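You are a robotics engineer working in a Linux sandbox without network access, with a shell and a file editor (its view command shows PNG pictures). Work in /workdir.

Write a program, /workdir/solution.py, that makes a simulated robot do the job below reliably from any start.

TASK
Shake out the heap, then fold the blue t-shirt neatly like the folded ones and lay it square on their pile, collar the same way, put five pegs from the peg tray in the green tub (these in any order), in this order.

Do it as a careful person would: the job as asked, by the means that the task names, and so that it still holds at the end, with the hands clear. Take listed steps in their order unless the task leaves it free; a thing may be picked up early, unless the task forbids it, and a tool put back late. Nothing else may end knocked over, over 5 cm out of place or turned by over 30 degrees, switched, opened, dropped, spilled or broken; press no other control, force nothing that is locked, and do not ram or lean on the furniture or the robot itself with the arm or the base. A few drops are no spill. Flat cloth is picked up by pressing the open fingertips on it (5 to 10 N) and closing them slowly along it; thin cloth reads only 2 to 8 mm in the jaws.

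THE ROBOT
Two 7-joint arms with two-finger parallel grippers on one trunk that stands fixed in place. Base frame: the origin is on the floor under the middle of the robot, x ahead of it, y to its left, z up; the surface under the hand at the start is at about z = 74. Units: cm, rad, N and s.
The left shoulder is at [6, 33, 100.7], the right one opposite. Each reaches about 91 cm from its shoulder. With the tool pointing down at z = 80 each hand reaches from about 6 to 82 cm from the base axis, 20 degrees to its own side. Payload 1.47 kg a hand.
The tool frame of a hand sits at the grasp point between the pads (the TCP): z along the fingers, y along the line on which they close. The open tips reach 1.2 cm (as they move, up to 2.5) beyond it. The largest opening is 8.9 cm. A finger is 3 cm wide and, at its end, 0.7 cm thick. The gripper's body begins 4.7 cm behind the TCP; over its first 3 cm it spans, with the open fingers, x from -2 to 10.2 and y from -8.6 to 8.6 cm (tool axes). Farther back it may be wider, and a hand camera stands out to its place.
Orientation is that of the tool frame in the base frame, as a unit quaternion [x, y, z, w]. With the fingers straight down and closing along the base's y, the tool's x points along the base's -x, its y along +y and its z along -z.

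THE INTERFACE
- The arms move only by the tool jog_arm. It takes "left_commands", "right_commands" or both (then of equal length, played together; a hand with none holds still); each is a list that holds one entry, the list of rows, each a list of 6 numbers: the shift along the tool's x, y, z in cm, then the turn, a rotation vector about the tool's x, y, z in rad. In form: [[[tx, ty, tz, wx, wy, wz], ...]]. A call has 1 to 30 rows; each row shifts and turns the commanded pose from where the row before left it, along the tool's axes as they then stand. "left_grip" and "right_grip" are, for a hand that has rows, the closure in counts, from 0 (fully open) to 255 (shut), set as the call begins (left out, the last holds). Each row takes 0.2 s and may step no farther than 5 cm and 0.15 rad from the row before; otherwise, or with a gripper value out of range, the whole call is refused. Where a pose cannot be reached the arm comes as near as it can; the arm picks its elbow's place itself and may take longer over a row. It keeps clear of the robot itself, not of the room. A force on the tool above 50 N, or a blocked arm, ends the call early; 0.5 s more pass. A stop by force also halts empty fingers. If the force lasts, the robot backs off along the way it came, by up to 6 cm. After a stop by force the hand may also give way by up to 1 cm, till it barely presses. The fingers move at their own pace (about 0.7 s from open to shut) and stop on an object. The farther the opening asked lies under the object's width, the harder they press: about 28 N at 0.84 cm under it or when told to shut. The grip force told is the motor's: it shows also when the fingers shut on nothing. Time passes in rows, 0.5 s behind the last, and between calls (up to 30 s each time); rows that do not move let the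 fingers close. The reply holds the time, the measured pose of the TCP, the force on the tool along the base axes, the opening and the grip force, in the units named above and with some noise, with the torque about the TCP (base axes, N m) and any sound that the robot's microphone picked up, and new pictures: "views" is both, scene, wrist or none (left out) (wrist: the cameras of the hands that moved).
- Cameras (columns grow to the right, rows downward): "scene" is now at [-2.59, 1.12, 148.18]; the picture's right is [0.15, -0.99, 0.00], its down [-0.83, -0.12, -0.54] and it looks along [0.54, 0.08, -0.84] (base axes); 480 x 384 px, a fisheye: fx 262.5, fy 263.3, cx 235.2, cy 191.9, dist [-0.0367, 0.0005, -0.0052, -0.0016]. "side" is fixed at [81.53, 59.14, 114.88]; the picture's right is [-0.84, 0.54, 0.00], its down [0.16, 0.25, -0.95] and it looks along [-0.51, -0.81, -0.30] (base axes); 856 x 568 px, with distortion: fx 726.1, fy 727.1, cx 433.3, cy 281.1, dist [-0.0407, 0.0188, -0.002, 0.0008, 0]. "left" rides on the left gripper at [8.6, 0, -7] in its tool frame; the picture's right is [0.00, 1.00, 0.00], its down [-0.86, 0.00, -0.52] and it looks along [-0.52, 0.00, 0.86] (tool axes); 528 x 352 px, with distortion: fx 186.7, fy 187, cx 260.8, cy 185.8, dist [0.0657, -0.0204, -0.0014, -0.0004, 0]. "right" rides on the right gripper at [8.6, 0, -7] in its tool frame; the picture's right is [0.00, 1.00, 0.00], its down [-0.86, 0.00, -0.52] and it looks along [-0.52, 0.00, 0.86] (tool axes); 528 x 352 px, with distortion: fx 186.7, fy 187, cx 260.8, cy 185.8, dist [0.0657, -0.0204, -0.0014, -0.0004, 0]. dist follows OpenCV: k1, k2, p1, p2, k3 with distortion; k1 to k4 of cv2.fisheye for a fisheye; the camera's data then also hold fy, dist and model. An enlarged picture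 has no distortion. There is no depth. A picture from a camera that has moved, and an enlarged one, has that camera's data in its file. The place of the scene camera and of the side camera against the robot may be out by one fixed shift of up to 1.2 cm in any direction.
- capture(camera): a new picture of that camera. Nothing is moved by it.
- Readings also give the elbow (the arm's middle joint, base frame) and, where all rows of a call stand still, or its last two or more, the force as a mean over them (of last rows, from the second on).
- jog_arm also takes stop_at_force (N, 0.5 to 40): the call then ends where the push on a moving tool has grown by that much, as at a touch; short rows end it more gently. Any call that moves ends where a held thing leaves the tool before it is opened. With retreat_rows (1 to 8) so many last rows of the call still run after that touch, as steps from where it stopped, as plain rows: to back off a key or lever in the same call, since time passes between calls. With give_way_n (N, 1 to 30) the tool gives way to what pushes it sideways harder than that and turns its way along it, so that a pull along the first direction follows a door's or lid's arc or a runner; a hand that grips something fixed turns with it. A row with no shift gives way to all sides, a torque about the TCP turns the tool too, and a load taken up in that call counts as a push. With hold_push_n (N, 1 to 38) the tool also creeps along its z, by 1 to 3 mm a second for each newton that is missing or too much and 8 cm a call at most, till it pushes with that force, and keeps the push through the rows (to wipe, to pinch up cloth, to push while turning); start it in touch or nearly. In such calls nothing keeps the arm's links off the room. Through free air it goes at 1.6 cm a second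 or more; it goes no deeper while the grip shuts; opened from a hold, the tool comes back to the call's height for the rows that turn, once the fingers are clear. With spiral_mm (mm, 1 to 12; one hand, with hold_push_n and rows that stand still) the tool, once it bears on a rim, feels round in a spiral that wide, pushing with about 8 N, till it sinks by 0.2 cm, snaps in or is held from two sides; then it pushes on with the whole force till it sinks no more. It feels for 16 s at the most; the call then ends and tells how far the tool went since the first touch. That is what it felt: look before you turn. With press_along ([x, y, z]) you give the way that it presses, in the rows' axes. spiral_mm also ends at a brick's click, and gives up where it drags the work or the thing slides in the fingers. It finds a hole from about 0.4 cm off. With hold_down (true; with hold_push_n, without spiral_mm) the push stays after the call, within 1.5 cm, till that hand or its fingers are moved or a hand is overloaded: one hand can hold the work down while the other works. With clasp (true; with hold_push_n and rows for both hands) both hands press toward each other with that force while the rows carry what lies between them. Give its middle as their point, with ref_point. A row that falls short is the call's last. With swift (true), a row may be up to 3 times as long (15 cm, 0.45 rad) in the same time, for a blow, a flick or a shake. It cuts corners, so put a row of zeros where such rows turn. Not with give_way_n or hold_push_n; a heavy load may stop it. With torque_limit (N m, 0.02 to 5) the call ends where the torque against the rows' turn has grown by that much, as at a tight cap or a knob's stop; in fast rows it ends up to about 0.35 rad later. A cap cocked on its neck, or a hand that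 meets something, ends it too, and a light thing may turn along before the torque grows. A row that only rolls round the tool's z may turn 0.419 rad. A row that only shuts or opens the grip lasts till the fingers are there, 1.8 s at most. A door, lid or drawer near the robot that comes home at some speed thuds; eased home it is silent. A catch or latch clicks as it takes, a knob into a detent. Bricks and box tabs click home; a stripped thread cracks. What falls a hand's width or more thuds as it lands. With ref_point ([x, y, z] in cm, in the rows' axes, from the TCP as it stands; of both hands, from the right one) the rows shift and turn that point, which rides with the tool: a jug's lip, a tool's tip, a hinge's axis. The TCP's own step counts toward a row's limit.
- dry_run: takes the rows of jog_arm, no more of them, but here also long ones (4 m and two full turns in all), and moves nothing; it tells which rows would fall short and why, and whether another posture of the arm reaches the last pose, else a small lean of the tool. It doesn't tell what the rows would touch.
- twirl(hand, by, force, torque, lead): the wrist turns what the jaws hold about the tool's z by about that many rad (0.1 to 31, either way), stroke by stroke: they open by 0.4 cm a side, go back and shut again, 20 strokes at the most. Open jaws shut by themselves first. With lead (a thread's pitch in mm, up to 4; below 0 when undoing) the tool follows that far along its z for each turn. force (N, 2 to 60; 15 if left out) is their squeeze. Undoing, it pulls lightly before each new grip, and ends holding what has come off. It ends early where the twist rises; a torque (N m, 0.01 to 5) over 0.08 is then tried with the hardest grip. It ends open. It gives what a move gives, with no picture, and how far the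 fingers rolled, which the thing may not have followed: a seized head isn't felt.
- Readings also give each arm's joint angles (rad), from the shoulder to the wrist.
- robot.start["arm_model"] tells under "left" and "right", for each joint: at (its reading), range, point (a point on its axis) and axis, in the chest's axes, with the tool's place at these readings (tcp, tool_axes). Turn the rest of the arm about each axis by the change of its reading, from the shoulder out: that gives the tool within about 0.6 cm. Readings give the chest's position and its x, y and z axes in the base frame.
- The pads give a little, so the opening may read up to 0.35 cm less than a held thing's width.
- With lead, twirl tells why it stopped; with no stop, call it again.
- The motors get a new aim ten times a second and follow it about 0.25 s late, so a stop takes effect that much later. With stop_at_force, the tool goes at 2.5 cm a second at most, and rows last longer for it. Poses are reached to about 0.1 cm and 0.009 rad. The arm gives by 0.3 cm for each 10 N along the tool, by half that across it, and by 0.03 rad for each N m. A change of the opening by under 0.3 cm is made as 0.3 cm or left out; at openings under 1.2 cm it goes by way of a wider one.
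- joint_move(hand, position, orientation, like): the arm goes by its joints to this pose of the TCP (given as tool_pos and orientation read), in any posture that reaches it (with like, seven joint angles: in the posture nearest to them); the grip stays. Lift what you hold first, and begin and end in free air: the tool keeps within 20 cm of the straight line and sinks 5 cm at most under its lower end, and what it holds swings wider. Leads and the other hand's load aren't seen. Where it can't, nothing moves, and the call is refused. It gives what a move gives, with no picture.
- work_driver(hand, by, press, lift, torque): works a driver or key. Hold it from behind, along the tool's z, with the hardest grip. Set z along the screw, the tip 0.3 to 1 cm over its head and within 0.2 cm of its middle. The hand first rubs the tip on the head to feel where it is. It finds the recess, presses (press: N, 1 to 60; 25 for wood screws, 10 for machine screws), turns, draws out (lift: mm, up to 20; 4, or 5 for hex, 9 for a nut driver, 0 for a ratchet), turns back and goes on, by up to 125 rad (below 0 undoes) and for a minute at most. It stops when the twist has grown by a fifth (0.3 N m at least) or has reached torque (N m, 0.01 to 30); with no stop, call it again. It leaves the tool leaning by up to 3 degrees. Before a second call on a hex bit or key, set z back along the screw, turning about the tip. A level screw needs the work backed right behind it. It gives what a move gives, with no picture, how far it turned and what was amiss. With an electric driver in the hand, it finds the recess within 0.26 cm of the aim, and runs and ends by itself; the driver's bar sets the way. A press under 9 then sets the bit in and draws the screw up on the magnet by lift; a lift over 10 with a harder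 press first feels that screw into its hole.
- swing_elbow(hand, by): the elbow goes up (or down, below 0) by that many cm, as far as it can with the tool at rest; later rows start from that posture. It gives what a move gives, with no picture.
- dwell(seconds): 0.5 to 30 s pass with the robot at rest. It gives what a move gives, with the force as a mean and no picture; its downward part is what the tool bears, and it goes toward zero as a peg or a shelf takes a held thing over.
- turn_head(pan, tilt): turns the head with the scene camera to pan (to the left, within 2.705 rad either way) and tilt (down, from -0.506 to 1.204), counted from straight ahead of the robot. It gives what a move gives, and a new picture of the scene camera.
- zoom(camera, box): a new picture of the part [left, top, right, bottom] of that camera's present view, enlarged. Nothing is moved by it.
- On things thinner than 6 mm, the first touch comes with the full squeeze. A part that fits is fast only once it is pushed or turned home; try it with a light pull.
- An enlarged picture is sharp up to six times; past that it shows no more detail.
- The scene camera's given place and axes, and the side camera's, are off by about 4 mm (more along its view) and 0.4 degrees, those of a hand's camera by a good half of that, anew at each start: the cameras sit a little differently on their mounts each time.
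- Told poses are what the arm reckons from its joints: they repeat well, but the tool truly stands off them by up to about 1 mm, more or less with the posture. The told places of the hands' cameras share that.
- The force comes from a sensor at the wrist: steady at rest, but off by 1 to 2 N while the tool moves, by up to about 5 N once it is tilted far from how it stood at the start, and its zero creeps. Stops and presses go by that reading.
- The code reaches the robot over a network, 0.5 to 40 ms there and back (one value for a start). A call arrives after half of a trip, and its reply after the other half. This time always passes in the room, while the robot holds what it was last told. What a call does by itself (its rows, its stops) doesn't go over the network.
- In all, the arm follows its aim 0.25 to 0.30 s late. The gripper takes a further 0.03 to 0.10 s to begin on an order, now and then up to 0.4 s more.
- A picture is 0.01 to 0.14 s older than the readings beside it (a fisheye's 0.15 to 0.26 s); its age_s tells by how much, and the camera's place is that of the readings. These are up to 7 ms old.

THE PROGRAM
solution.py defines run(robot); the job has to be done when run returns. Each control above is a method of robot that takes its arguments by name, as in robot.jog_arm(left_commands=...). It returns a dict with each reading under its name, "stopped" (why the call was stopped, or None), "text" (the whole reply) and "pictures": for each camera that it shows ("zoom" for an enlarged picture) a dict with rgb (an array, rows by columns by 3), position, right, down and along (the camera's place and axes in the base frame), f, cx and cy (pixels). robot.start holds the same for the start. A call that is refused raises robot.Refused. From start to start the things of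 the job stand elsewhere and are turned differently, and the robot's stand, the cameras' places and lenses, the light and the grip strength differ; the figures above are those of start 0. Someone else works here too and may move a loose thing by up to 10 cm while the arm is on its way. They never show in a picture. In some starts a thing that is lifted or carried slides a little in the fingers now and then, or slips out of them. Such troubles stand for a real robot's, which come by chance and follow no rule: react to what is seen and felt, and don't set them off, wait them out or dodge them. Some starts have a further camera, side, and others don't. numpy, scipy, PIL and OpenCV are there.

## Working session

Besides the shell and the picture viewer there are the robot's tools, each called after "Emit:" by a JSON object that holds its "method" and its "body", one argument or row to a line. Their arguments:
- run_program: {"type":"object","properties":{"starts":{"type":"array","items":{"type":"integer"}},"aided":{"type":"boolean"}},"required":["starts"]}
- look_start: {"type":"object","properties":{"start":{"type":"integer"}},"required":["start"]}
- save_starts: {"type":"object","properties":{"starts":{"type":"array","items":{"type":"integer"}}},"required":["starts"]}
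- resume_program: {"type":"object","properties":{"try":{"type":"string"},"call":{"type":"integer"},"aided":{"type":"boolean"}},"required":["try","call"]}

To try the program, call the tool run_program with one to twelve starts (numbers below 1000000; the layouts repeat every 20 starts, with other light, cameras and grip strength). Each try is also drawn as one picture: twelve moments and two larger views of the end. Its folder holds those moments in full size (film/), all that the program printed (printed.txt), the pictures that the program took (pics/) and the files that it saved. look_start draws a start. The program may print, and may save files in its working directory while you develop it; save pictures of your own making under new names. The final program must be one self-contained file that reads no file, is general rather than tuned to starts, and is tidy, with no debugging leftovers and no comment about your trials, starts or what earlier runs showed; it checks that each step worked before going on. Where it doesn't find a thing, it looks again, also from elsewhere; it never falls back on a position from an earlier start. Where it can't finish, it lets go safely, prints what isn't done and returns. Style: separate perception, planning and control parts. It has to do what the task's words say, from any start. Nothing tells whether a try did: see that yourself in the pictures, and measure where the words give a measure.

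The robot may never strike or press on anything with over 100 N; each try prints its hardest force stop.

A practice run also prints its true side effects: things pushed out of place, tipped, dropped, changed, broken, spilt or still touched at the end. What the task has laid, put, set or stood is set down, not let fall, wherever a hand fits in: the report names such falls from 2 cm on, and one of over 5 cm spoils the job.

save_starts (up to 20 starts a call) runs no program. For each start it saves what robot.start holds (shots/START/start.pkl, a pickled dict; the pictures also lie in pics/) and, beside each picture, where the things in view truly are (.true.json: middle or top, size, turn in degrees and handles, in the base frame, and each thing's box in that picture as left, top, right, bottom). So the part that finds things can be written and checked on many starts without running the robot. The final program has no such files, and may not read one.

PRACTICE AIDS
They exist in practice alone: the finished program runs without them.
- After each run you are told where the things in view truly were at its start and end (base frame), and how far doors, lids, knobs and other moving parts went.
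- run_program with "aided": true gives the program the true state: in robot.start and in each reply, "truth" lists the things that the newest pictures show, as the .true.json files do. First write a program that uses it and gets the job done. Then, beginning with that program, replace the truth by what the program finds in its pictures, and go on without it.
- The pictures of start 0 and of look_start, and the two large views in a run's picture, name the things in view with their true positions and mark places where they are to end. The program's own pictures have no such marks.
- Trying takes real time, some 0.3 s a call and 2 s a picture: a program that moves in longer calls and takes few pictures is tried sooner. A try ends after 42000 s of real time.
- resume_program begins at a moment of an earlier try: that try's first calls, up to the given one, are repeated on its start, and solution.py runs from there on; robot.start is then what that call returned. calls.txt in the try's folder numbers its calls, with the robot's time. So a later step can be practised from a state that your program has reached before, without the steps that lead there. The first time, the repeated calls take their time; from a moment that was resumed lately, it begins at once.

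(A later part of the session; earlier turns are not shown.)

View /workdir/tmp/a.png

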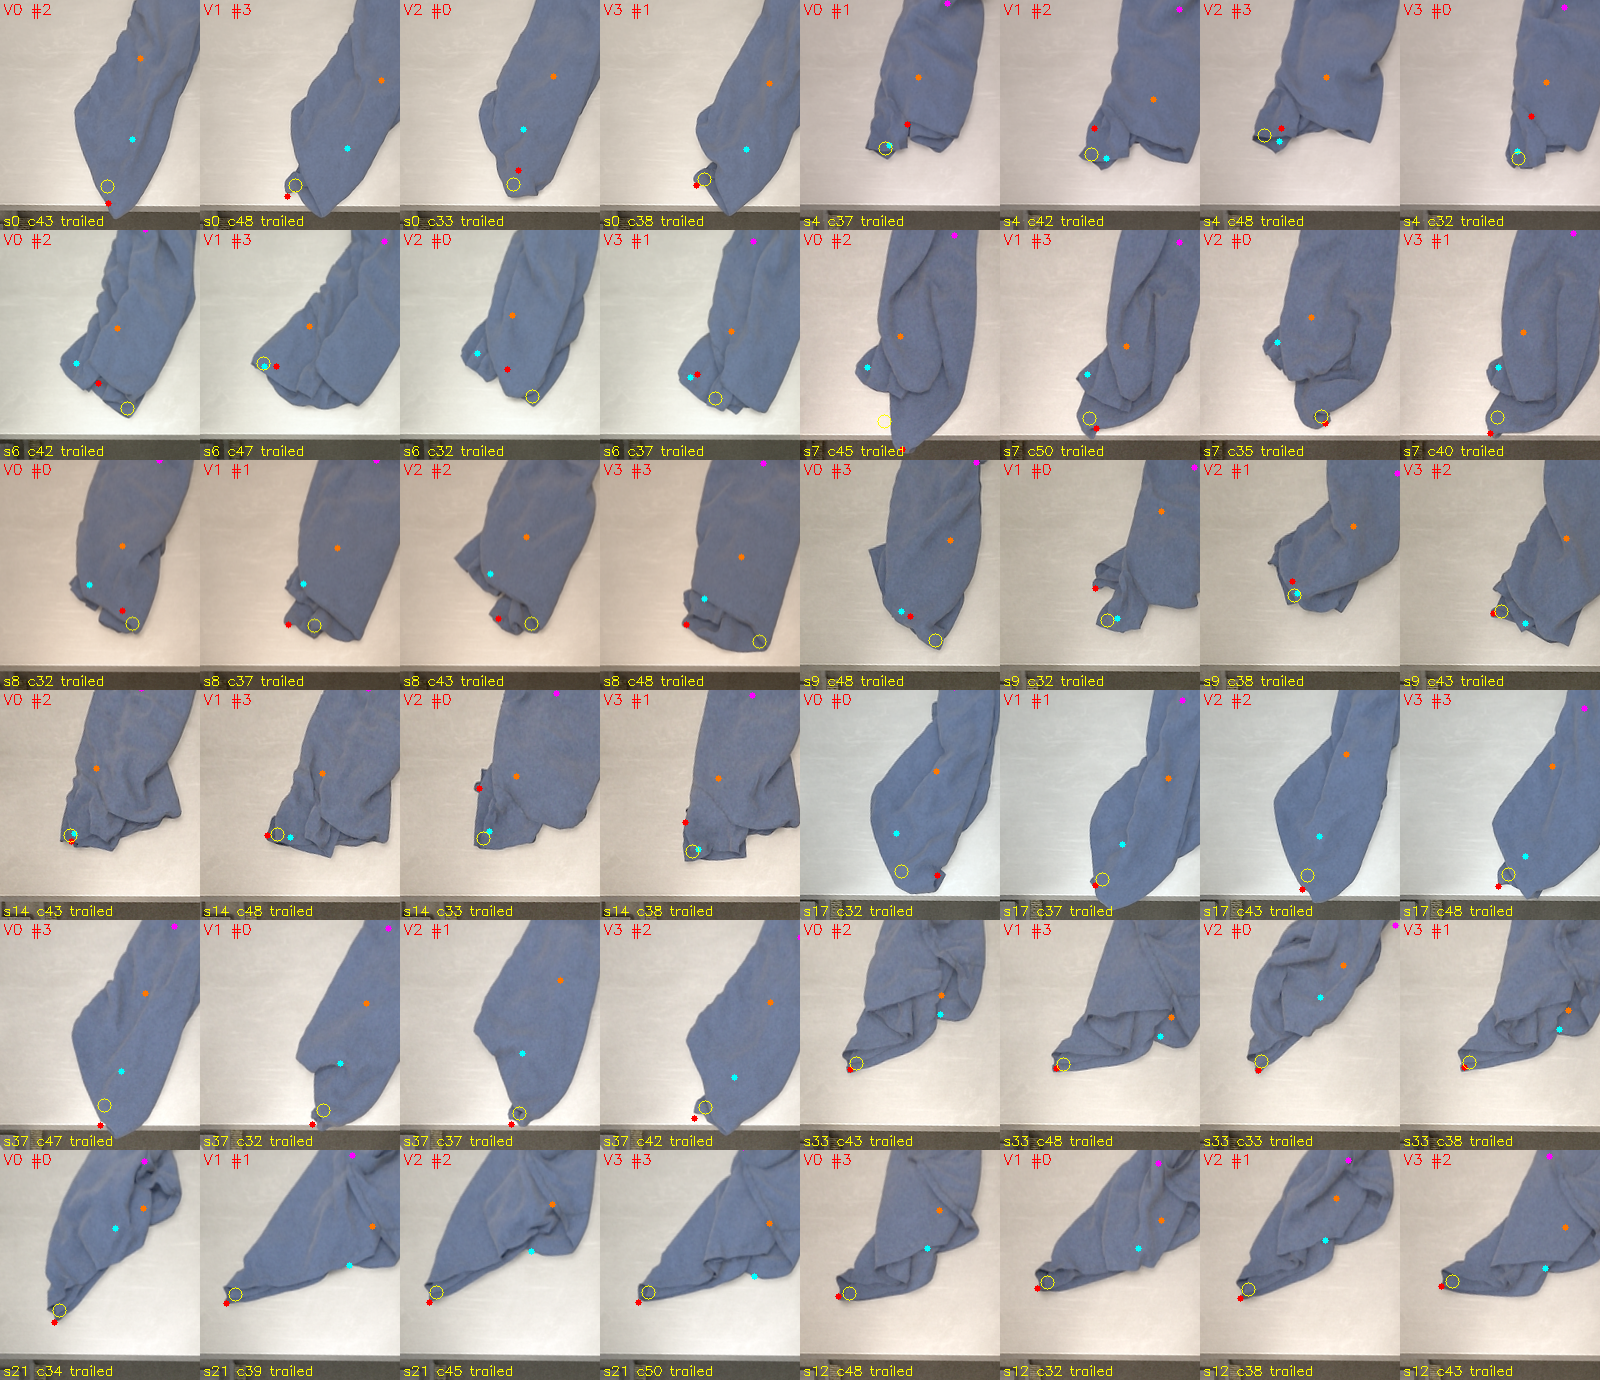

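```bash
cd /workdir; ls; ls runs | tail -30; for k in 0 4 6 7 8 9 14 17 37 33 21 12; do echo "== $k"; grep -E "SLIDE|believed|   pile|no rim|lost|Trouble" runs/036_start$k/log.txt | cut -c1-200 | head -40; done | head -150
```

```text
__pycache__
dev
pics
runs
shots
solution.py
start0
tmp
033_start3
033_start4
033_start5
033_start6
033_start7
033_start8
035_start21
035_start22
035_start24
035_start25
035_start27
035_start28
035_start31
035_start33
035_start34
035_start35
035_start36
035_start37
036_start0
036_start12
036_start14
036_start17
036_start21
036_start33
036_start37
036_start4
036_start6
036_start7
036_start8
036_start9
== 0
   pile <[49.4 58.8] -2.8 [34.7 27.4]> tray <[49.5 58.9] -3.4 [36.7 33.8]>
SLIDE [-14, -1] rise 0 stops 5 ends [array([3.4, 6.2, 3.1]), array([-7.8,  0.5,  5.3])] [[array([31.5, 36.5, 74.6]), array([1.4, 0.4, 3.1])], [array([31.7, 36.5, 74.6]), array([ 1.6, -1.1,  3.2])], [a
SLIDE [0, 1] rise 0 stops 0 ends [array([3.4, 2.9, 1. ]), array([1.3, 5.6, 1.3])] []
SLIDE [0, -1] rise 0 stops 0 ends [array([ 5.6, -0.5, -0.1])] []
   believed <[45.8 39.5] 89.4 [36.7 33.8]>
   pile <[46.1 39.1] 90.0 [34.8 27.5]> tray <[46.1 39.1] 88.9 [36.8 33.7]>
SLIDE [0, -1] rise 0 stops 0 ends [array([-4. , -0.3,  0.3])] []
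SLIDE [0, 1] rise 0 stops 0 ends [array([ 1.1, -3.7,  0.5]), array([-2.2, -2.5,  2.3])] []
SLIDE [-14, -1] rise 0 stops 8 ends [array([ 2.2,  0.6, -0.4]), array([ -5.3, -10.1,  13.4])] [[array([31.5, 37.9, 74.7]), array([ 0.6,  1.3, -0.1])], [array([32.1, 38.6, 74.6]), array([-1.4,  4.5,  4
   believed <[49.2 58.5] -3.4 [36.8 33.7]>
   pile <[49.8 57.9] -3.3 [34.7 27.4]> tray <[49.8 58.1] -4.5 [36.7 33.8]>
SLIDE [-14, -1] rise 0.2 stops 0 ends [array([ 1.6,  0.8, -3.5]), array([ 1.1,  1.9, -4.4])] []
SLIDE [0, 1] rise 0.2 stops 0 ends [array([3.3, 3.8, 0.9]), array([2.2, 4.9, 1.7])] []
SLIDE [0, -1] rise 0.2 stops 0 ends [array([ 3.5, -0.5, -2. ])] []
   believed <[45.3 39.7] 89.4 [36.7 33.8]>
   pile <[45.9 40.7] 90.0 [34.7 27.3]> tray <[45.7 40.7] 90.0 [36.7 33.8]>
SLIDE [0, -1] rise 0.2 stops 0 ends [array([-1.8, -0.2, -4.9])] []
SLIDE [0, 1] rise 0.2 stops 0 ends [array([ 0. , -0.8, -4.2]), array([-1.7, -1.1, -4.4])] []
SLIDE [-14, -1] rise 0.2 stops 0 ends [array([-0.4,  2.2, -4.7]), array([-2.4, -2.6, -2.9])] []
   believed <[49.5 58.8] -3.4 [36.7 33.8]>
   pile <[49.6 58.4] -4.1 [34.6 27.3]> tray <[49.6 58.4] -4.1 [36.6 33.8]>
SLIDE [-14, -1] rise 0.4 stops 0 ends [array([ 1.8,  1. , -5. ]), array([ 1.3,  1.4, -4.2])] []
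SLIDE [0, 1] rise 0.4 stops 0 ends [array([ 0.3,  0.2, -4.4]), array([ 0.7,  1. , -4.4])] []
SLIDE [0, -1] rise 0.4 stops 0 ends [array([ 2.5, -0.2, -4.8])] []
   believed <[45.3 39.7] 89.4 [36.6 33.8]>
   pile <[45.8 40.3] 90.0 [34.8 27.5]> tray <[45.7 40.3] 88.9 [36.8 33.8]>
SLIDE [0, -1] rise 0.4 stops 0 ends [array([-2. ,  0.3, -4.8])] []
SLIDE [0, 1] rise 0.4 stops 0 ends [array([-1.5, -1.5, -3.2]), array([-2. , -0.7, -4.2])] []
SLIDE [-14, -1] rise 0.4 stops 0 ends [array([-0.5,  1.9, -4.4]), array([-2.4, -1.8, -4.9])] []
   believed <[49.6 58.8] -3.4 [36.8 33.8]>
   pile <[50.2 58.5] -2.7 [34.7 27.5]> tray <[50.2 58.5] -4.4 [36.7 33.9]>
SLIDE [-14, -1] rise 0 stops 2 ends [array([2.7, 4.9, 0.3]), array([-5.3,  0.1,  4.3])] [[array([31.6, 36.5, 74.5]), array([-0.6,  0.6,  1.2])], [array([31.6, 36.5, 74.5]), array([0. , 1. , 1.7])]]
SLIDE [0, 1] rise 0 stops 0 ends [array([2.7, 3.5, 1. ]), array([-0.2,  5.7,  3.5])] []
SLIDE [0, -1] rise 0 stops 0 ends [array([ 3.8,  0. , -0.1])] []
   believed <[45.3 39.5] 89.4 [36.7 33.9]>
   pile <[45.4 39.2] 90.0 [34.7 27.2]> tray <[45.7 39.2] 89.4 [36.7 33.9]>
SLIDE [0, -1] rise 0 stops 0 ends [array([-3.6,  0.3, -0.3])] []
SLIDE [0, 1] rise 0 stops 14 ends [array([-2.7, -6.8,  6.1]), array([-2.4, -3.4,  2.1])] [[array([38.2, 41.9, 74.6]), array([0.2, 5.2, 2.5])], [array([38.2, 42.1, 74.6]), array([-0.6,  0.6,  5.9])], [
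SLIDE [-14, -1] rise 0 stops 8 ends [array([ 4.2, -2.5,  3.8]), array([-5.9, -9.3, 12.5])] [[array([31. , 37. , 74.7]), array([1.1, 1.7, 4.8])], [array([30.9, 37.2, 74.7]), array([0.8, 2.5, 3.7])], [a
   believed <[49.3 58.4] -3.4 [36.7 33.9]>
== 4
   pile <[48.7 62.4] 3.7 [34.4 27.2]> tray <[48.7 62.7] 2.6 [36.4 33.6]>
SLIDE [-14, -1] rise 0 stops 6 ends [array([ 2.9,  2.7, -0.1]), array([-4.7, -0.3,  4.3])] [[array([35.3, 38.7, 74.6]), array([ 0.9, -1.9,  0. ])], [array([36.2, 38.6, 74.6]), array([ 2.9,  0.3, -0.2]
SLIDE [0, 1] rise 0 stops 0 ends [array([3.5, 4.6, 2.5]), array([3.6, 6.9, 4.7])] []
SLIDE [0, -1] rise 0 stops 0 ends [array([ 5.3, -0.1, -0.1])] []
   believed <[44.9 40.5] 88.9 [36.4 33.6]>
   pile <[44.9 40.6] 89.2 [34.6 27.3]> tray <[44.8 40.6] 89.2 [36.6 33.6]>
SLIDE [0, -1] rise 0 stops 4 ends [array([-8.3, -0.1,  4.6])] [[array([61.7, 40.4, 74.5]), array([ 3. ,  0. , -0.1])], [array([61.9, 40.4, 74.5]), array([ 4.7, -0.3, -0.1])], [array([62.1, 40.3, 74.5]
SLIDE [0, 1] rise 0 stops 0 ends [array([-1. , -3.9,  1. ]), array([-2.4, -2.1,  1.2])] []
SLIDE [-14, -1] rise 0 stops 8 ends [array([ 3.5, -1.2, -0.1]), array([ -6.1, -10.1,   8.6])] [[array([31.4, 41.4, 74.6]), array([-0.1,  4. ,  1.4])], [array([31.5, 41.4, 74.6]), array([1. , 2.4, 1.3]
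   believed <[48.2 62.3] 2.6 [36.6 33.6]>
   pile <[47.3 62.4] 3.8 [35.5 27.2]> tray <[47.3 62.6] 3.2 [37.5 33.7]>
SLIDE [-14, -1] rise 0.2 stops 0 ends [array([ 0.7,  1.4, -4. ]), array([ 2. ,  0.4, -4.9])] []
SLIDE [0, 1] rise 0.2 stops 0 ends [array([ 2. ,  2.7, -0.3]), array([ 0.1,  1.5, -1.5])] []
SLIDE [0, -1] rise 0.2 stops 0 ends [array([ 2.8, -0.8, -4.7])] []
   believed <[44.6 40.5] 88.9 [37.5 33.7]>
   pile <[44.9 42.3] 90.0 [34.4 27. ]> tray <[44.7 42.3] 88.9 [36.4 33.6]>
SLIDE [0, -1] rise 0.2 stops 0 ends [array([-4. ,  1. ,  0.4])] []
SLIDE [0, 1] rise 0.2 stops 0 ends [array([ 0.4, -3.4, -2.7]), array([-1.5, -2.3, -2.8])] []
SLIDE [-14, -1] rise 0.2 stops 0 ends [array([ 0.2,  0.4, -1.5]), array([-0.3, -3.5,  0. ])] []
   believed <[48.7 62.6] 2.6 [36.4 33.6]>
   pile <[48.9 62.2] 2.7 [34.5 27.2]> tray <[48.9 62.3] 1.6 [36.5 33.7]>
SLIDE [-14, -1] rise 0.4 stops 0 ends [array([ 1.2,  1.1, -4.9]), array([ 2.4,  1. , -4.6])] []
SLIDE [0, 1] rise 0.4 stops 0 ends [array([ 1.5, -0.7, -4.6]), array([ 1. ,  1.4, -4.1])] []
SLIDE [0, -1] rise 0.4 stops 0 ends [array([ 2.4,  0. , -4. ])] []
   believed <[44.6 40.5] 88.9 [36.5 33.7]>
   pile <[44.9 41.8] 90.0 [34.6 27.2]> tray <[44.7 41.8] 89.4 [36.6 33.5]>
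SLIDE [0, -1] rise 0.4 stops 0 ends [array([-1.6, -0.7, -4.7])] []
SLIDE [0, 1] rise 0.4 stops 0 ends [array([-0.1, -2.5, -4.3]), array([-0.3,  0. , -4.6])] []
SLIDE [-14, -1] rise 0.4 stops 0 ends [array([ 0.4,  1.6, -4.3]), array([-0.5, -2.3, -4.4])] []
   believed <[48.8 62.5] 2.6 [36.6 33.5]>
   pile <[49.4 62.1] 2.7 [34.6 27.3]> tray <[49.4 62.3] 0.4 [36.6 33.7]>
SLIDE [-14, -1] rise 0 stops 0 ends [array([ 1.6,  1.6, -0.1]), array([-5.1, -0.6,  4.6])] []
SLIDE [0, 1] rise 0 stops 0 ends [array([3.5, 4. , 4.5]), array([1.8, 7.4, 8.5])] []
SLIDE [0, -1] rise 0 stops 0 ends [array([ 5.6, -0.6,  0.2])] []
   believed <[44.9 40.5] 88.9 [36.6 33.7]>
   pile <[44.9 40.5] 90.0 [34.7 27.2]> tray <[44.8 40.5] 89.4 [36.7 33.6]>
SLIDE [0, -1] rise 0 stops 0 ends [array([-4.7, -0.2,  0.3])] []
SLIDE [0, 1] rise 0 stops 16 ends [array([-1.6, -6.4,  6.8]), array([-3.5, -5.1,  4.9])] [[array([38.1, 43.7, 74.6]), array([-1.3,  1. ,  3.9])], [array([38.3, 43.9, 74.6]), array([1.5, 4. , 0. ])], [
SLIDE [-14, -1] rise 0 stops 0 ends [array([ 1.9,  1.5, -3.9]), array([-3.5, -6.6,  2.5])] []
   believed <[48.5 62.3] 2.6 [36.7 33.6]>
== 6
   pile <[47.8 55.1] 0.0 [34.5 27.1]> tray <[47.8 55.2] -0.6 [36.5 33.7]>
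SLIDE [-14, -1] rise 0 stops 0 ends [array([ 1.4,  1.7, -0.5]), array([-5.5, -1.4,  4.6])] []
SLIDE [0, 1] rise 0 stops 0 ends [array([4.1, 2.8, 0. ]), array([2.2, 6.5, 3.6])] []
SLIDE [0, -1] rise 0 stops 0 ends [array([ 6.4,  0.2, -0.3])] []
   believed <[44.9 38. ] 89.4 [36.5 33.7]>
   pile <[44.6 37. ] 90.8 [34.8 27.2]> tray <[44.5 37. ] 90.2 [36.8 33.7]>
SLIDE [0, -1] rise 0 stops 8 ends [array([-8.4, -1.1,  5.9])] [[array([63.4, 37.3, 74.6]), array([3. , 0.2, 0.8])], [array([63.6, 37.3, 74.6]), array([ 2.6, -0.1,  2.5])], [array([63.7, 37.4, 74.6]), 
SLIDE [0, 1] rise 0 stops 16 ends [array([ 1.1, -3.1,  1.8]), array([-3.9, -3.6,  5.3])] [[array([38.1, 41.1, 74.6]), array([0.9, 2.1, 0.7])], [array([38.2, 41.2, 74.6]), array([0.8, 3.1, 3. ])], [arr
SLIDE [-14, -1] rise 0 stops 8 ends [array([ 3.2, -1.7,  3.3]), array([ -7.8, -11.6,  12.5])] [[array([32.4, 36.4, 74.6]), array([0.8, 4.8, 5.4])], [array([32.4, 36.4, 74.6]), array([-0.2,  3.7,  5.3]
   believed <[47.5 54.7] -0.6 [36.8 33.7]>
   pile <[47.5 55. ] -0.3 [34.7 27.3]> tray <[47.5 55.1] -0.8 [36.7 33.8]>
SLIDE [-14, -1] rise 0.2 stops 0 ends [array([ 1.7,  2.2, -5.3]), array([ 0.9,  1.7, -2.2])] []
SLIDE [0, 1] rise 0.2 stops 0 ends [array([ 3.5,  0.5, -2.1]), array([ 1.8,  2. , -1.5])] []
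SLIDE [0, -1] rise 0.2 stops 0 ends [array([ 5.3,  0.2, -0.1])] []
   believed <[44.8 38.3] 89.4 [36.7 33.8]>
   pile <[44.4 39.5] 89.8 [34.6 27.3]> tray <[44.4 39.5] 88.6 [36.6 33.7]>
SLIDE [0, -1] rise 0.2 stops 1 ends [array([-6.4,  1. ,  2.6])] [[array([61.4, 39.1, 74.6]), array([ 4. , -0.1, -0.2])]]
SLIDE [0, 1] rise 0.2 stops 0 ends [array([ 1.6,  0.5, -5. ]), array([-0.7, -0.6, -5.1])] []
SLIDE [-14, -1] rise 0.2 stops 0 ends [array([-0.8,  0.9, -5.1]), array([-0.6, -1.3, -5.1])] []
   believed <[47.9 55.2] -0.6 [36.6 33.7]>
   pile <[48.7 55.3] -1.6 [34.6 27.3]> tray <[48.7 55.2] -2.1 [36.6 33.7]>
SLIDE [-14, -1] rise 0.4 stops 0 ends [array([ 0.6,  0.7, -5.1]), array([ 1.5,  1.1, -4.6])] []
SLIDE [0, 1] rise 0.4 stops 0 ends [array([ 3.3,  0.1, -5.2]), array([ 0.3,  1.7, -4.9])] []
SLIDE [0, -1] rise 0.4 stops 0 ends [array([ 2.9, -0.2, -4.5])] []
   believed <[44.6 38.3] 89.4 [36.6 33.7]>
   pile <[44.1 39.8] 90.0 [34.5 27.2]> tray <[44.2 39.8] 88.9 [36.5 33.7]>
SLIDE [0, -1] rise 0.4 stops 0 ends [array([-5.4,  0.9,  1.7])] []
SLIDE [0, 1] rise 0.4 stops 0 ends [array([ 1.1, -1. , -4.9]), array([-0.7, -1.4, -4.7])] []
SLIDE [-14, -1] rise 0.4 stops 0 ends [array([-0.5,  1.1, -4.6]), array([-0.6, -1.3, -4.8])] []
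   believed <[47.9 55.2] -0.6 [36.5 33.7]>
   pile <[48.5 55.3] -1.2 [34.6 27.3]> tray <[48.5 55.2] -1.8 [36.6 33.7]>
SLIDE [-14, -1] rise 0 stops 1 ends [array([ 2.2,  3.1, -0.2]), array([-4.8,  0.2,  3.9])] [[array([33. , 32.2, 74.5]), array([0. , 0.6, 0.7])]]
SLIDE [0, 1] rise 0 stops 0 ends [array([3.7, 3.5, 2.2]), array([1.1, 5.3, 4.2])] []
SLIDE [0, -1] rise 0 stops 0 ends [array([ 5.2, -0.3,  0.3])] []
   believed <[44.8 38.1] 89.4 [36.6 33.7]>
   pile <[44.  37.4] 90.0 [34.8 27.3]> tray <[44.4 37.4] 90.0 [36.8 33.7]>
SLIDE [0, -1] rise 0 stops 0 ends [array([-7.3, -0.5,  4.8])] []
SLIDE [0, 1] rise 0 stops 0 ends [array([-2.5, -3.5,  1.2]), array([-4.1, -3.4,  1.7])] []
SLIDE [-14, -1] rise 0 stops 8 ends [array([ 3. ,  0.1, -1.3]), array([-5. , -7.6, 10.6])] [[array([31.2, 34. , 74.6]), array([-0.9,  4.3,  5. ])], [array([31.3, 34. , 74.6]), array([0. , 3.9, 3.5])],
   believed <[47.6 54.9] -0.6 [36.8 33.7]>
== 7
   pile <[50.9 52.9] 3.0 [34.4 27.2]> tray <[50.9 53.2] 1.9 [36.4 33.5]>
[63 119.7s 1529] no rim L [37.5 35.7 76.6] 0.0 [-0.1 -0.3  0.4] R [ 42. -32. 102.] 3.97 [0.2 0.  0.1] j1j3 [-0.1  0.1] [0. 0.]
    if not holds(): arms.note('no rim'); raise Trouble('no rim')
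<run_path>.Trouble: no rim
== 8
   pile <[49.5 58.9] -4.0 [34.4 27.3]> tray <[49.5 59.1] -4.5 [36.4 33.7]>
SLIDE [-14, -1] rise 0 stops 2 ends [array([2.5, 2.2, 0.3]), array([-3. ,  0.3,  3.5])] [[array([31.9, 36.6, 74.6]), array([-0.4,  1.4,  2.3])], [array([32.7, 36.3, 74.6]), array([1.1, 0.5, 0.5])]]
SLIDE [0, 1] rise 0 stops 0 ends [array([2.7, 4.1, 1.2]), array([-0.6,  6.1,  5.7])] []
SLIDE [0, -1] rise 0 stops 0 ends [array([ 3.9, -0.3,  0.4])] []
   believed <[45.6 39.3] 89.4 [36.4 33.7]>
   pile <[45.6 38.7] 90.0 [34.7 27.2]> tray <[45.4 38.7] 88.3 [36.7 33.7]>
SLIDE [0, -1] rise 0 stops 0 ends [array([-5.5, -0.1,  2.1])] []
SLIDE [0, 1] rise 0 stops 16 ends [array([-2.6, -4.6,  5.9]), array([-4.2, -3.9,  4.6])] [[array([37.6, 39.8, 74.6]), array([0.8, 2.1, 0.7])], [array([37.6, 39.9, 74.6]), array([-1. ,  2.2,  2.1])], [
SLIDE [-14, -1] rise 0 stops 1 ends [array([ 3. , -0.1, -0.3]), array([-4.2, -7.6,  5.8])] [[array([33.6, 42.4, 74.6]), array([-0.5,  1.3,  2.8])]]
   believed <[49.3 58.7] -4.5 [36.7 33.7]>
   pile <[50.  58.7] -5.5 [34.6 27.3]> tray <[50.  58.6] -5.5 [36.6 33.7]>
SLIDE [-14, -1] rise 0.2 stops 0 ends [array([ 1.1,  0. , -4.4]), array([-3.2,  0.9,  1.4])] []
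SLIDE [0, 1] rise 0.2 stops 0 ends [array([ 3.4,  2.3, -1.2]), array([ 1.3,  2.4, -2.2])] []
SLIDE [0, -1] rise 0.2 stops 0 ends [array([ 2.4, -0.2, -4. ])] []
   believed <[45.5 39.4] 89.4 [36.6 33.7]>
   pile <[45.7 39.4] 89.9 [34.7 27.3]> tray <[45.4 39.4] 88.7 [36.7 33.8]>
SLIDE [0, -1] rise 0.2 stops 0 ends [array([-1.2, -0.1, -4.2])] []
SLIDE [0, 1] rise 0.2 stops 1 ends [array([-0.2, -1.6, -4. ]), array([-0.7, -1. , -4.2])] [[array([38.2, 42.3, 74.6]), array([0.4, 4.6, 1.8])]]
SLIDE [-14, -1] rise 0.2 stops 0 ends [array([ 1. ,  2.1, -3.8]), array([-0.8, -0.5, -3.9])] []
   believed <[49.6 59.2] -4.5 [36.7 33.8]>
   pile <[50.2 58.9] -5.1 [34.6 27.3]> tray <[50.2 59. ] -5.7 [36.6 33.7]>
```

```bash
cd /workdir; cat tmp/ov.py; wc -l dev/src/*.py
```

```text
TRAILS = [((8, -1, 77), [(28, 9, 50), (48, 14, 33), (55, 16, 22)], 4),
          ((9, -8, 77), [(15, 7, 64), (29, 15, 50), (48, 19, 33), (55, 20, 25)], 4),
          ((7, -4, 79), [(28, 10, 52), (48, 16, 34), (55, 18, 28)], 2.6),
          ((9, -8, 79), [(12, 4, 69), (29, 15, 50), (48, 19, 33), (55, 20, 25)], 5)]
def run(robot):
    job = Job(robot); arms = job.arms
    try:
        job.survey(); room = job.room
        first = job.pinch_anywhere(); arms.pinch([first]); hand = first.hand; side = SIDE[hand]
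        mid = job.middle; k0 = int(abs(robot.start['right_tool_pos'][0]) * 100) % 4
        def at(u, v, z):
            p = mid.at(u, side * v); p[1] = min(p[1], 22) if hand == 'right' else p[1]
            return {hand: aim(p, TABLE + z)}
        for k in range(4):
            start, way, step = TRAILS[(k + k0) % 4]
            arms.move({hand: arms.shifted(hand, z=10 * (k == 0))}, at(22, 4, 50), at(19, 4, 78))
            arms.shake(vec(0, 0, 11), 3 if k == 0 else 2)
            arms.note('hang')
            arms.move(at(*start), step=norm(arms.tip(hand) - at(*start)[hand][:3]) / 6.9)
            arms.note('start')
            arms.move(*[at(*w) for w in way], step=step)
            arms.note('trailed'); log('TRAIL', (k + k0) % 4)
            p = pinch_farthest(OTHER[hand], job.see(), room, arms.tip(hand)[:2]); log('   would pinch', p.point)
        arms.move(at(40, 8, 40), {hand: aim((48, room.free_strip()[0] + 14), TABLE + 30)}, {hand: aim((44, room.free_strip()[0] + 10), TABLE + 8)})
        arms.release([hand], opening=4); arms.park()
        lane = plan_lane(room); want = lane.origin[1] - max(plan_slide(room, lane), 0) + 14
        for _ in range(3):
            cloth = job.see(wide=True); log('heap left', cloth.points[:, 1].max(), 'want', want)
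            if cloth.points[:, 1].max() < want + 1.5: break
            p = pinch_tip(cloth, room, {'left': 8 * cloth.points[:, 1]}); arms.pinch([p])
            arms.move({'left': arms.shifted('left', z=9)}, {'left': aim((p.point[0], want - 14), TABLE + 16)}, {'left': aim((p.point[0], max(want - 27, room.free_strip()[0] + 7)), TABLE + 7)})
            arms.release(['left'], opening=4); arms.park()
        limit = max(want, job.see(wide=True).points[:, 1].max())
        def slide(grip, way, rise):
            tray = room.tray
            rim = lambda frame, z: on_rim(frame, tray.size[1], grip, TABLE + z)
            holds = lambda: 0.25 < arms.opening("left") < 0.8 and arms.tip("left")[2] < TABLE + 1.3
            arms.take_posture(rim(tray, 15)); arms.move(rim(tray, 3.5), jaws={"left": 2.2})
            arms.move(rim(tray, 0.55), step=2, stop_at_force=5); arms.still(["left"], jaws=0)
            if not holds(): arms.note('no rim'); raise Trouble('no rim')
            up = lambda frame: {'left': rim(frame, 0.55)['left'] + vec(0, 0, rise, 0, 0, 0)}
            stops, ends = [], []
            for one, other in zip([tray] + way, way):
                steps = [up(frame) for frame in between([one, other])]
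                for n in range(12):
                    if arms.move(*steps, step=1, stop_at_force=14 if n < 8 else 38): break
                    stops.append((arms.tip('left'), vec(*arms.state['left_force'])))
                    if not holds(): arms.note('lost'); raise Trouble('lost')
                    steps = steps[min(int(np.argmin([norm(s['left'][:3] - arms.tip('left')) for s in steps])) + 1, len(steps) - 1):]
                ends.append(vec(*arms.state['left_force']))
            log('SLIDE', grip, 'rise', rise, 'stops', len(stops), 'ends', ends, stops[:3])
            hand = Frame(arms.tip("left")[:2], arms.aims["left"][3])
            end = Frame(hand.at(-grip[0], -grip[1] * tray.size[1] / 2), hand.yaw)
            room.tray = Box(end.origin, end.yaw, tray.size)
            room.pile = Box(end.at(*tray.local(room.pile.origin)), end.yaw + room.pile.yaw - tray.yaw, room.pile.size)
            arms.move(rim(end, 0.6)); arms.still(["left"], jaws=2.2); arms.move(rim(end, 5), rim(end, 14))
        job.see_tray(); strokes = plan_tray_strokes(room, limit)
        for rise in (0, 0.2, 0.4, 0):
            for grip, way in strokes: slide(grip, way[1:], rise)
            log('   believed', room.tray); job.see_tray()
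            for grip, way in strokes[::-1]: slide(grip, way[::-1][1:], rise)
            log('   believed', room.tray); job.see_tray()
    except Exception:
        import traceback; log(traceback.format_exc())
    arms.note('end')
  142 dev/src/a_head.py
  121 dev/src/b_cam.py
  292 dev/src/c_see.py
  301 dev/src/d_plan.py
  246 dev/src/e_ctl.py
  680 dev/src/f_job.py
 1782 total
```

```bash
cd /workdir; for k in 0 4 6 7 8 9 14 17 37 33 21 12; do echo "== $k: $(grep -E "^SLIDE" runs/036_start$k/log.txt | awk '{for(i=1;i<=NF;i++) if($i=="rise"){r=$(i+1); s=$(i+3)}; printf "%s:%s ", r, s}')"; grep -E "no rim L|lost L" runs/036_start$k/log.txt | cut -c1-160; done; for k in 21 12; do tail -22 runs/036_start$k/log.txt | cut -c1-260; done
```

```text
== 0: 0:5 0:0 0:0 0:0 0:0 0:8 0.2:0 0.2:0 0.2:0 0.2:0 0.2:0 0.2:0 0.4:0 0.4:0 0.4:0 0.4:0 0.4:0 0.4:0 0:2 0:0 0:0 0:0 0:14 0:8 
== 4: 0:6 0:0 0:0 0:4 0:0 0:8 0.2:0 0.2:0 0.2:0 0.2:0 0.2:0 0.2:0 0.4:0 0.4:0 0.4:0 0.4:0 0.4:0 0.4:0 0:0 0:0 0:0 0:0 0:16 0:0 
== 6: 0:0 0:0 0:0 0:8 0:16 0:8 0.2:0 0.2:0 0.2:0 0.2:1 0.2:0 0.2:0 0.4:0 0.4:0 0.4:0 0.4:0 0.4:0 0.4:0 0:1 0:0 0:0 0:0 0:0 0:8 
== 7: 
[63 119.7s 1529] no rim L [37.5 35.7 76.6] 0.0 [-0.1 -0.3  0.4] R [ 42. -32. 102.] 3.97 [0.2 0.  0.1] j1j3 [-0.1  0.1] [0. 0.]
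== 8: 0:2 0:0 0:0 0:0 0:16 0:1 0.2:0 0.2:0 0.2:0 0.2:0 0.2:1 0.2:0 0.4:0 0.4:0 0.4:0 0.4:0 0.4:0 0.4:0 0:0 0:0 0:0 0:0 0:8 0:8 
== 9: 0:4 0:0 0:0 0:0 0:0 0:8 0.2:0 0.2:0 0.2:0 0.2:0 0.2:0 0.2:0 0.4:0 0.4:0 0.4:0 0.4:0 0.4:0 0.4:0 0:0 0:0 0:0 0:0 0:0 0:0 
== 14: 0:2 0:0 0:0 0:1 0:8 0:8 0.2:0 0.2:0 0.2:0 0.2:1 0.2:0 0.2:0 0.4:0 0.4:0 0.4:0 0.4:0 0.4:0 0.4:0 0:7 0:0 0:0 0:8 0:0 0:8 
== 17: 0:2 0:0 0:0 0:8 0:1 0:8 0.2:0 0.2:0 0.2:0 0.2:0 0.2:0 0.2:0 0.4:0 0.4:0 0.4:0 0.4:0 0.4:0 0.4:0 0:1 0:0 0:0 0:8 0:16 0:8 
== 37: 0:0 0:0 0:0 0:8 0:16 0:8 0.2:0 0.2:0 0.2:0 0.2:8 0.2:7 0.2:1 0.4:0 0.4:0 0.4:0 0.4:0 0.4:0 0.4:0 0:0 0:0 0:0 0:8 0:16 0:8 
== 33: 0:0 0:1 0:0 0:8 0:16 0:8 0.2:0 0.2:0 0.2:0 0.2:0 0.2:2 0.2:0 0.4:0 0.4:0 0.4:0 0.4:0 0.4:0 0.4:0 0:1 0:0 0:0 0:8 0:16 0:5 
== 21: 0:2 0:0 0:0 0:0 0:0 0:8 0.2:0 0.2:0 0.2:0 0.2:0 0.2:0 0.2:2 
[206 468.0s 2150] lost L [49.  34.4 75. ] 0.0 [-0.4 -0.2 -0.3] R [ 42.  -31.9 102. ] 4.01 [ 0.   0.  -0.5] j1j3 [0. 0.] [0. 0.]
== 12: 0:5 0:0 0:0 0:0 0:13 0:8 
[159 330.1s 1940] lost L [66.8 32.8 75.1] 0.0 [ 1.1 -0.3  4.1] R [ 42.  -31.9 102. ] 3.99 [0.1 0.3 0.2] j1j3 [0. 0.] [0. 0.]
SLIDE [0, 1] rise 0.2 stops 0 ends [array([2.1, 4.5, 0. ]), array([1. , 4.6, 1.1])] []
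SLIDE [0, -1] rise 0.2 stops 0 ends [array([ 2. ,  0. , -4.2])] []
   believed <[45.3 40.5] 90.6 [36.4 33.8]>
   pile <[45.5 40.5] 90.9 [34.4 27.1]> tray <[45.5 40.5] 90.9 [36.4 33.5]>
SLIDE [0, -1] rise 0.2 stops 0 ends [array([-2.6, -0.5, -4.1])] []
SLIDE [0, 1] rise 0.2 stops 0 ends [array([ 0.4, -1.5, -4.6]), array([-2.9, -2.1, -2. ])] []
SLIDE [-14, -1] rise 0.2 stops 2 ends [array([-0.2,  2. , -4.7]), array([-2.8, -2.9, -1.1])] [[array([45.3, 43.9, 74.7]), array([ 1.3,  0.6, -3.8])], [array([46.8, 44.5, 74.7]), array([ 0.6,  2.1, -3.3])]]
   believed <[61.3 62.3] 2.7 [36.4 33.5]>
   pile <[61.1 62.1] 4.3 [34.5 27.3]> tray <[61.1 62.1] 4.9 [36.5 34.1]>
[206 468.0s 2150] lost L [49.  34.4 75. ] 0.0 [-0.4 -0.2 -0.3] R [ 42.  -31.9 102. ] 4.01 [ 0.   0.  -0.5] j1j3 [0. 0.] [0. 0.]
      hem [[37.0, -5.2, 75.7], [51.7, 0.2, 74.5]] slv [[36.0, -12.1, 74.5], [41.0, 0.5, 74.3]] neck [57.0, 8.8, 77.7] open 0.16 top 82.3
Traceback (most recent call last):
  File "solution.py", line 1842, in run
    for grip, way in strokes: slide(grip, way[1:], rise)
                              ~~~~~^^^^^^^^^^^^^^^^^^^^^
  File "solution.py", line 1831, in slide
    if not holds(): arms.note('lost'); raise Trouble('lost')
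                                       ^^^^^^^^^^^^^^^^^^^^^
<run_path>.Trouble: lost

[206 468.0s 2150] end L [49.  34.4 75. ] 0.0 [-0.4 -0.2 -0.3] R [ 42.  -31.9 102. ] 4.01 [ 0.   0.  -0.5] j1j3 [0. 0.] [0. 0.]
      hem [[37.0, -5.2, 75.7], [51.7, 0.2, 74.5]] slv [[36.0, -12.1, 74.5], [41.0, 0.5, 74.3]] neck [57.0, 8.8, 77.7] open 0.16 top 82.3
SLIDE [0, 1] rise 0 stops 0 ends [array([2.3, 3.8, 1.7]), array([0.4, 4.3, 2.6])] []
SLIDE [0, -1] rise 0 stops 0 ends [array([ 5.3, -0.1,  0.4])] []
   believed <[45.3 40.4] 89.4 [36.5 33.7]>
   pile <[45.6 40. ] 90.0 [34.7 27.2]> tray <[45.5 40. ] 88.9 [36.7 33.7]>
SLIDE [0, -1] rise 0 stops 0 ends [array([-6. , -0.3,  2.4])] []
SLIDE [0, 1] rise 0 stops 13 ends [array([-3. , -5.6,  4.9]), array([-3.9, -4.1,  5.2])] [[array([38.1, 42.3, 74.6]), array([0.7, 3.4, 0.4])], [array([38.1, 42.4, 74.6]), array([0.3, 3.5, 0.4])], [array([38. , 42.5, 74.6]), array([-1. ,  3. ,  3.4])]]
SLIDE [-14, -1] rise 0 stops 8 ends [array([ 2.5, -0.4, -0.2]), array([-8.7, -6.5,  8.1])] [[array([31.8, 41.1, 74.6]), array([-0.3,  3.1,  0.7])], [array([31.8, 41. , 74.6]), array([1.1, 2.6, 0.5])], [array([31.9, 41.1, 74.6]), array([0.2, 3.3, 1.3])]]
   believed <[52. 62.] -1.4 [36.7 33.7]>
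   pile <[52.1 61.5] -0.2 [34.5 27.2]> tray <[52.1 61.8] -0.8 [36.5 33.6]>
[159 330.1s 1940] lost L [66.8 32.8 75.1] 0.0 [ 1.1 -0.3  4.1] R [ 42.  -31.9 102. ] 3.99 [0.1 0.3 0.2] j1j3 [0. 0.] [0. 0.]
      hem [[40.4, -7.6, 77.7], [53.3, 3.4, 74.6]] slv [[35.5, -10.2, 74.1], [45.6, 3.7, 74.1]] neck [55.4, 8.3, 78.6] open 0.18 top 82.1
Traceback (most recent call last):
  File "solution.py", line 1842, in run
    for grip, way in strokes: slide(grip, way[1:], rise)
                              ~~~~~^^^^^^^^^^^^^^^^^^^^^
  File "solution.py", line 1831, in slide
    if not holds(): arms.note('lost'); raise Trouble('lost')
                                       ^^^^^^^^^^^^^^^^^^^^^
<run_path>.Trouble: lost

[159 330.1s 1940] end L [66.8 32.8 75.1] 0.0 [ 1.1 -0.3  4.1] R [ 42.  -31.9 102. ] 3.99 [0.1 0.3 0.2] j1j3 [0. 0.] [0. 0.]
      hem [[40.4, -7.6, 77.7], [53.3, 3.4, 74.6]] slv [[35.5, -10.2, 74.1], [45.6, 3.7, 74.1]] neck [55.4, 8.3, 78.6] open 0.18 top 82.1
```

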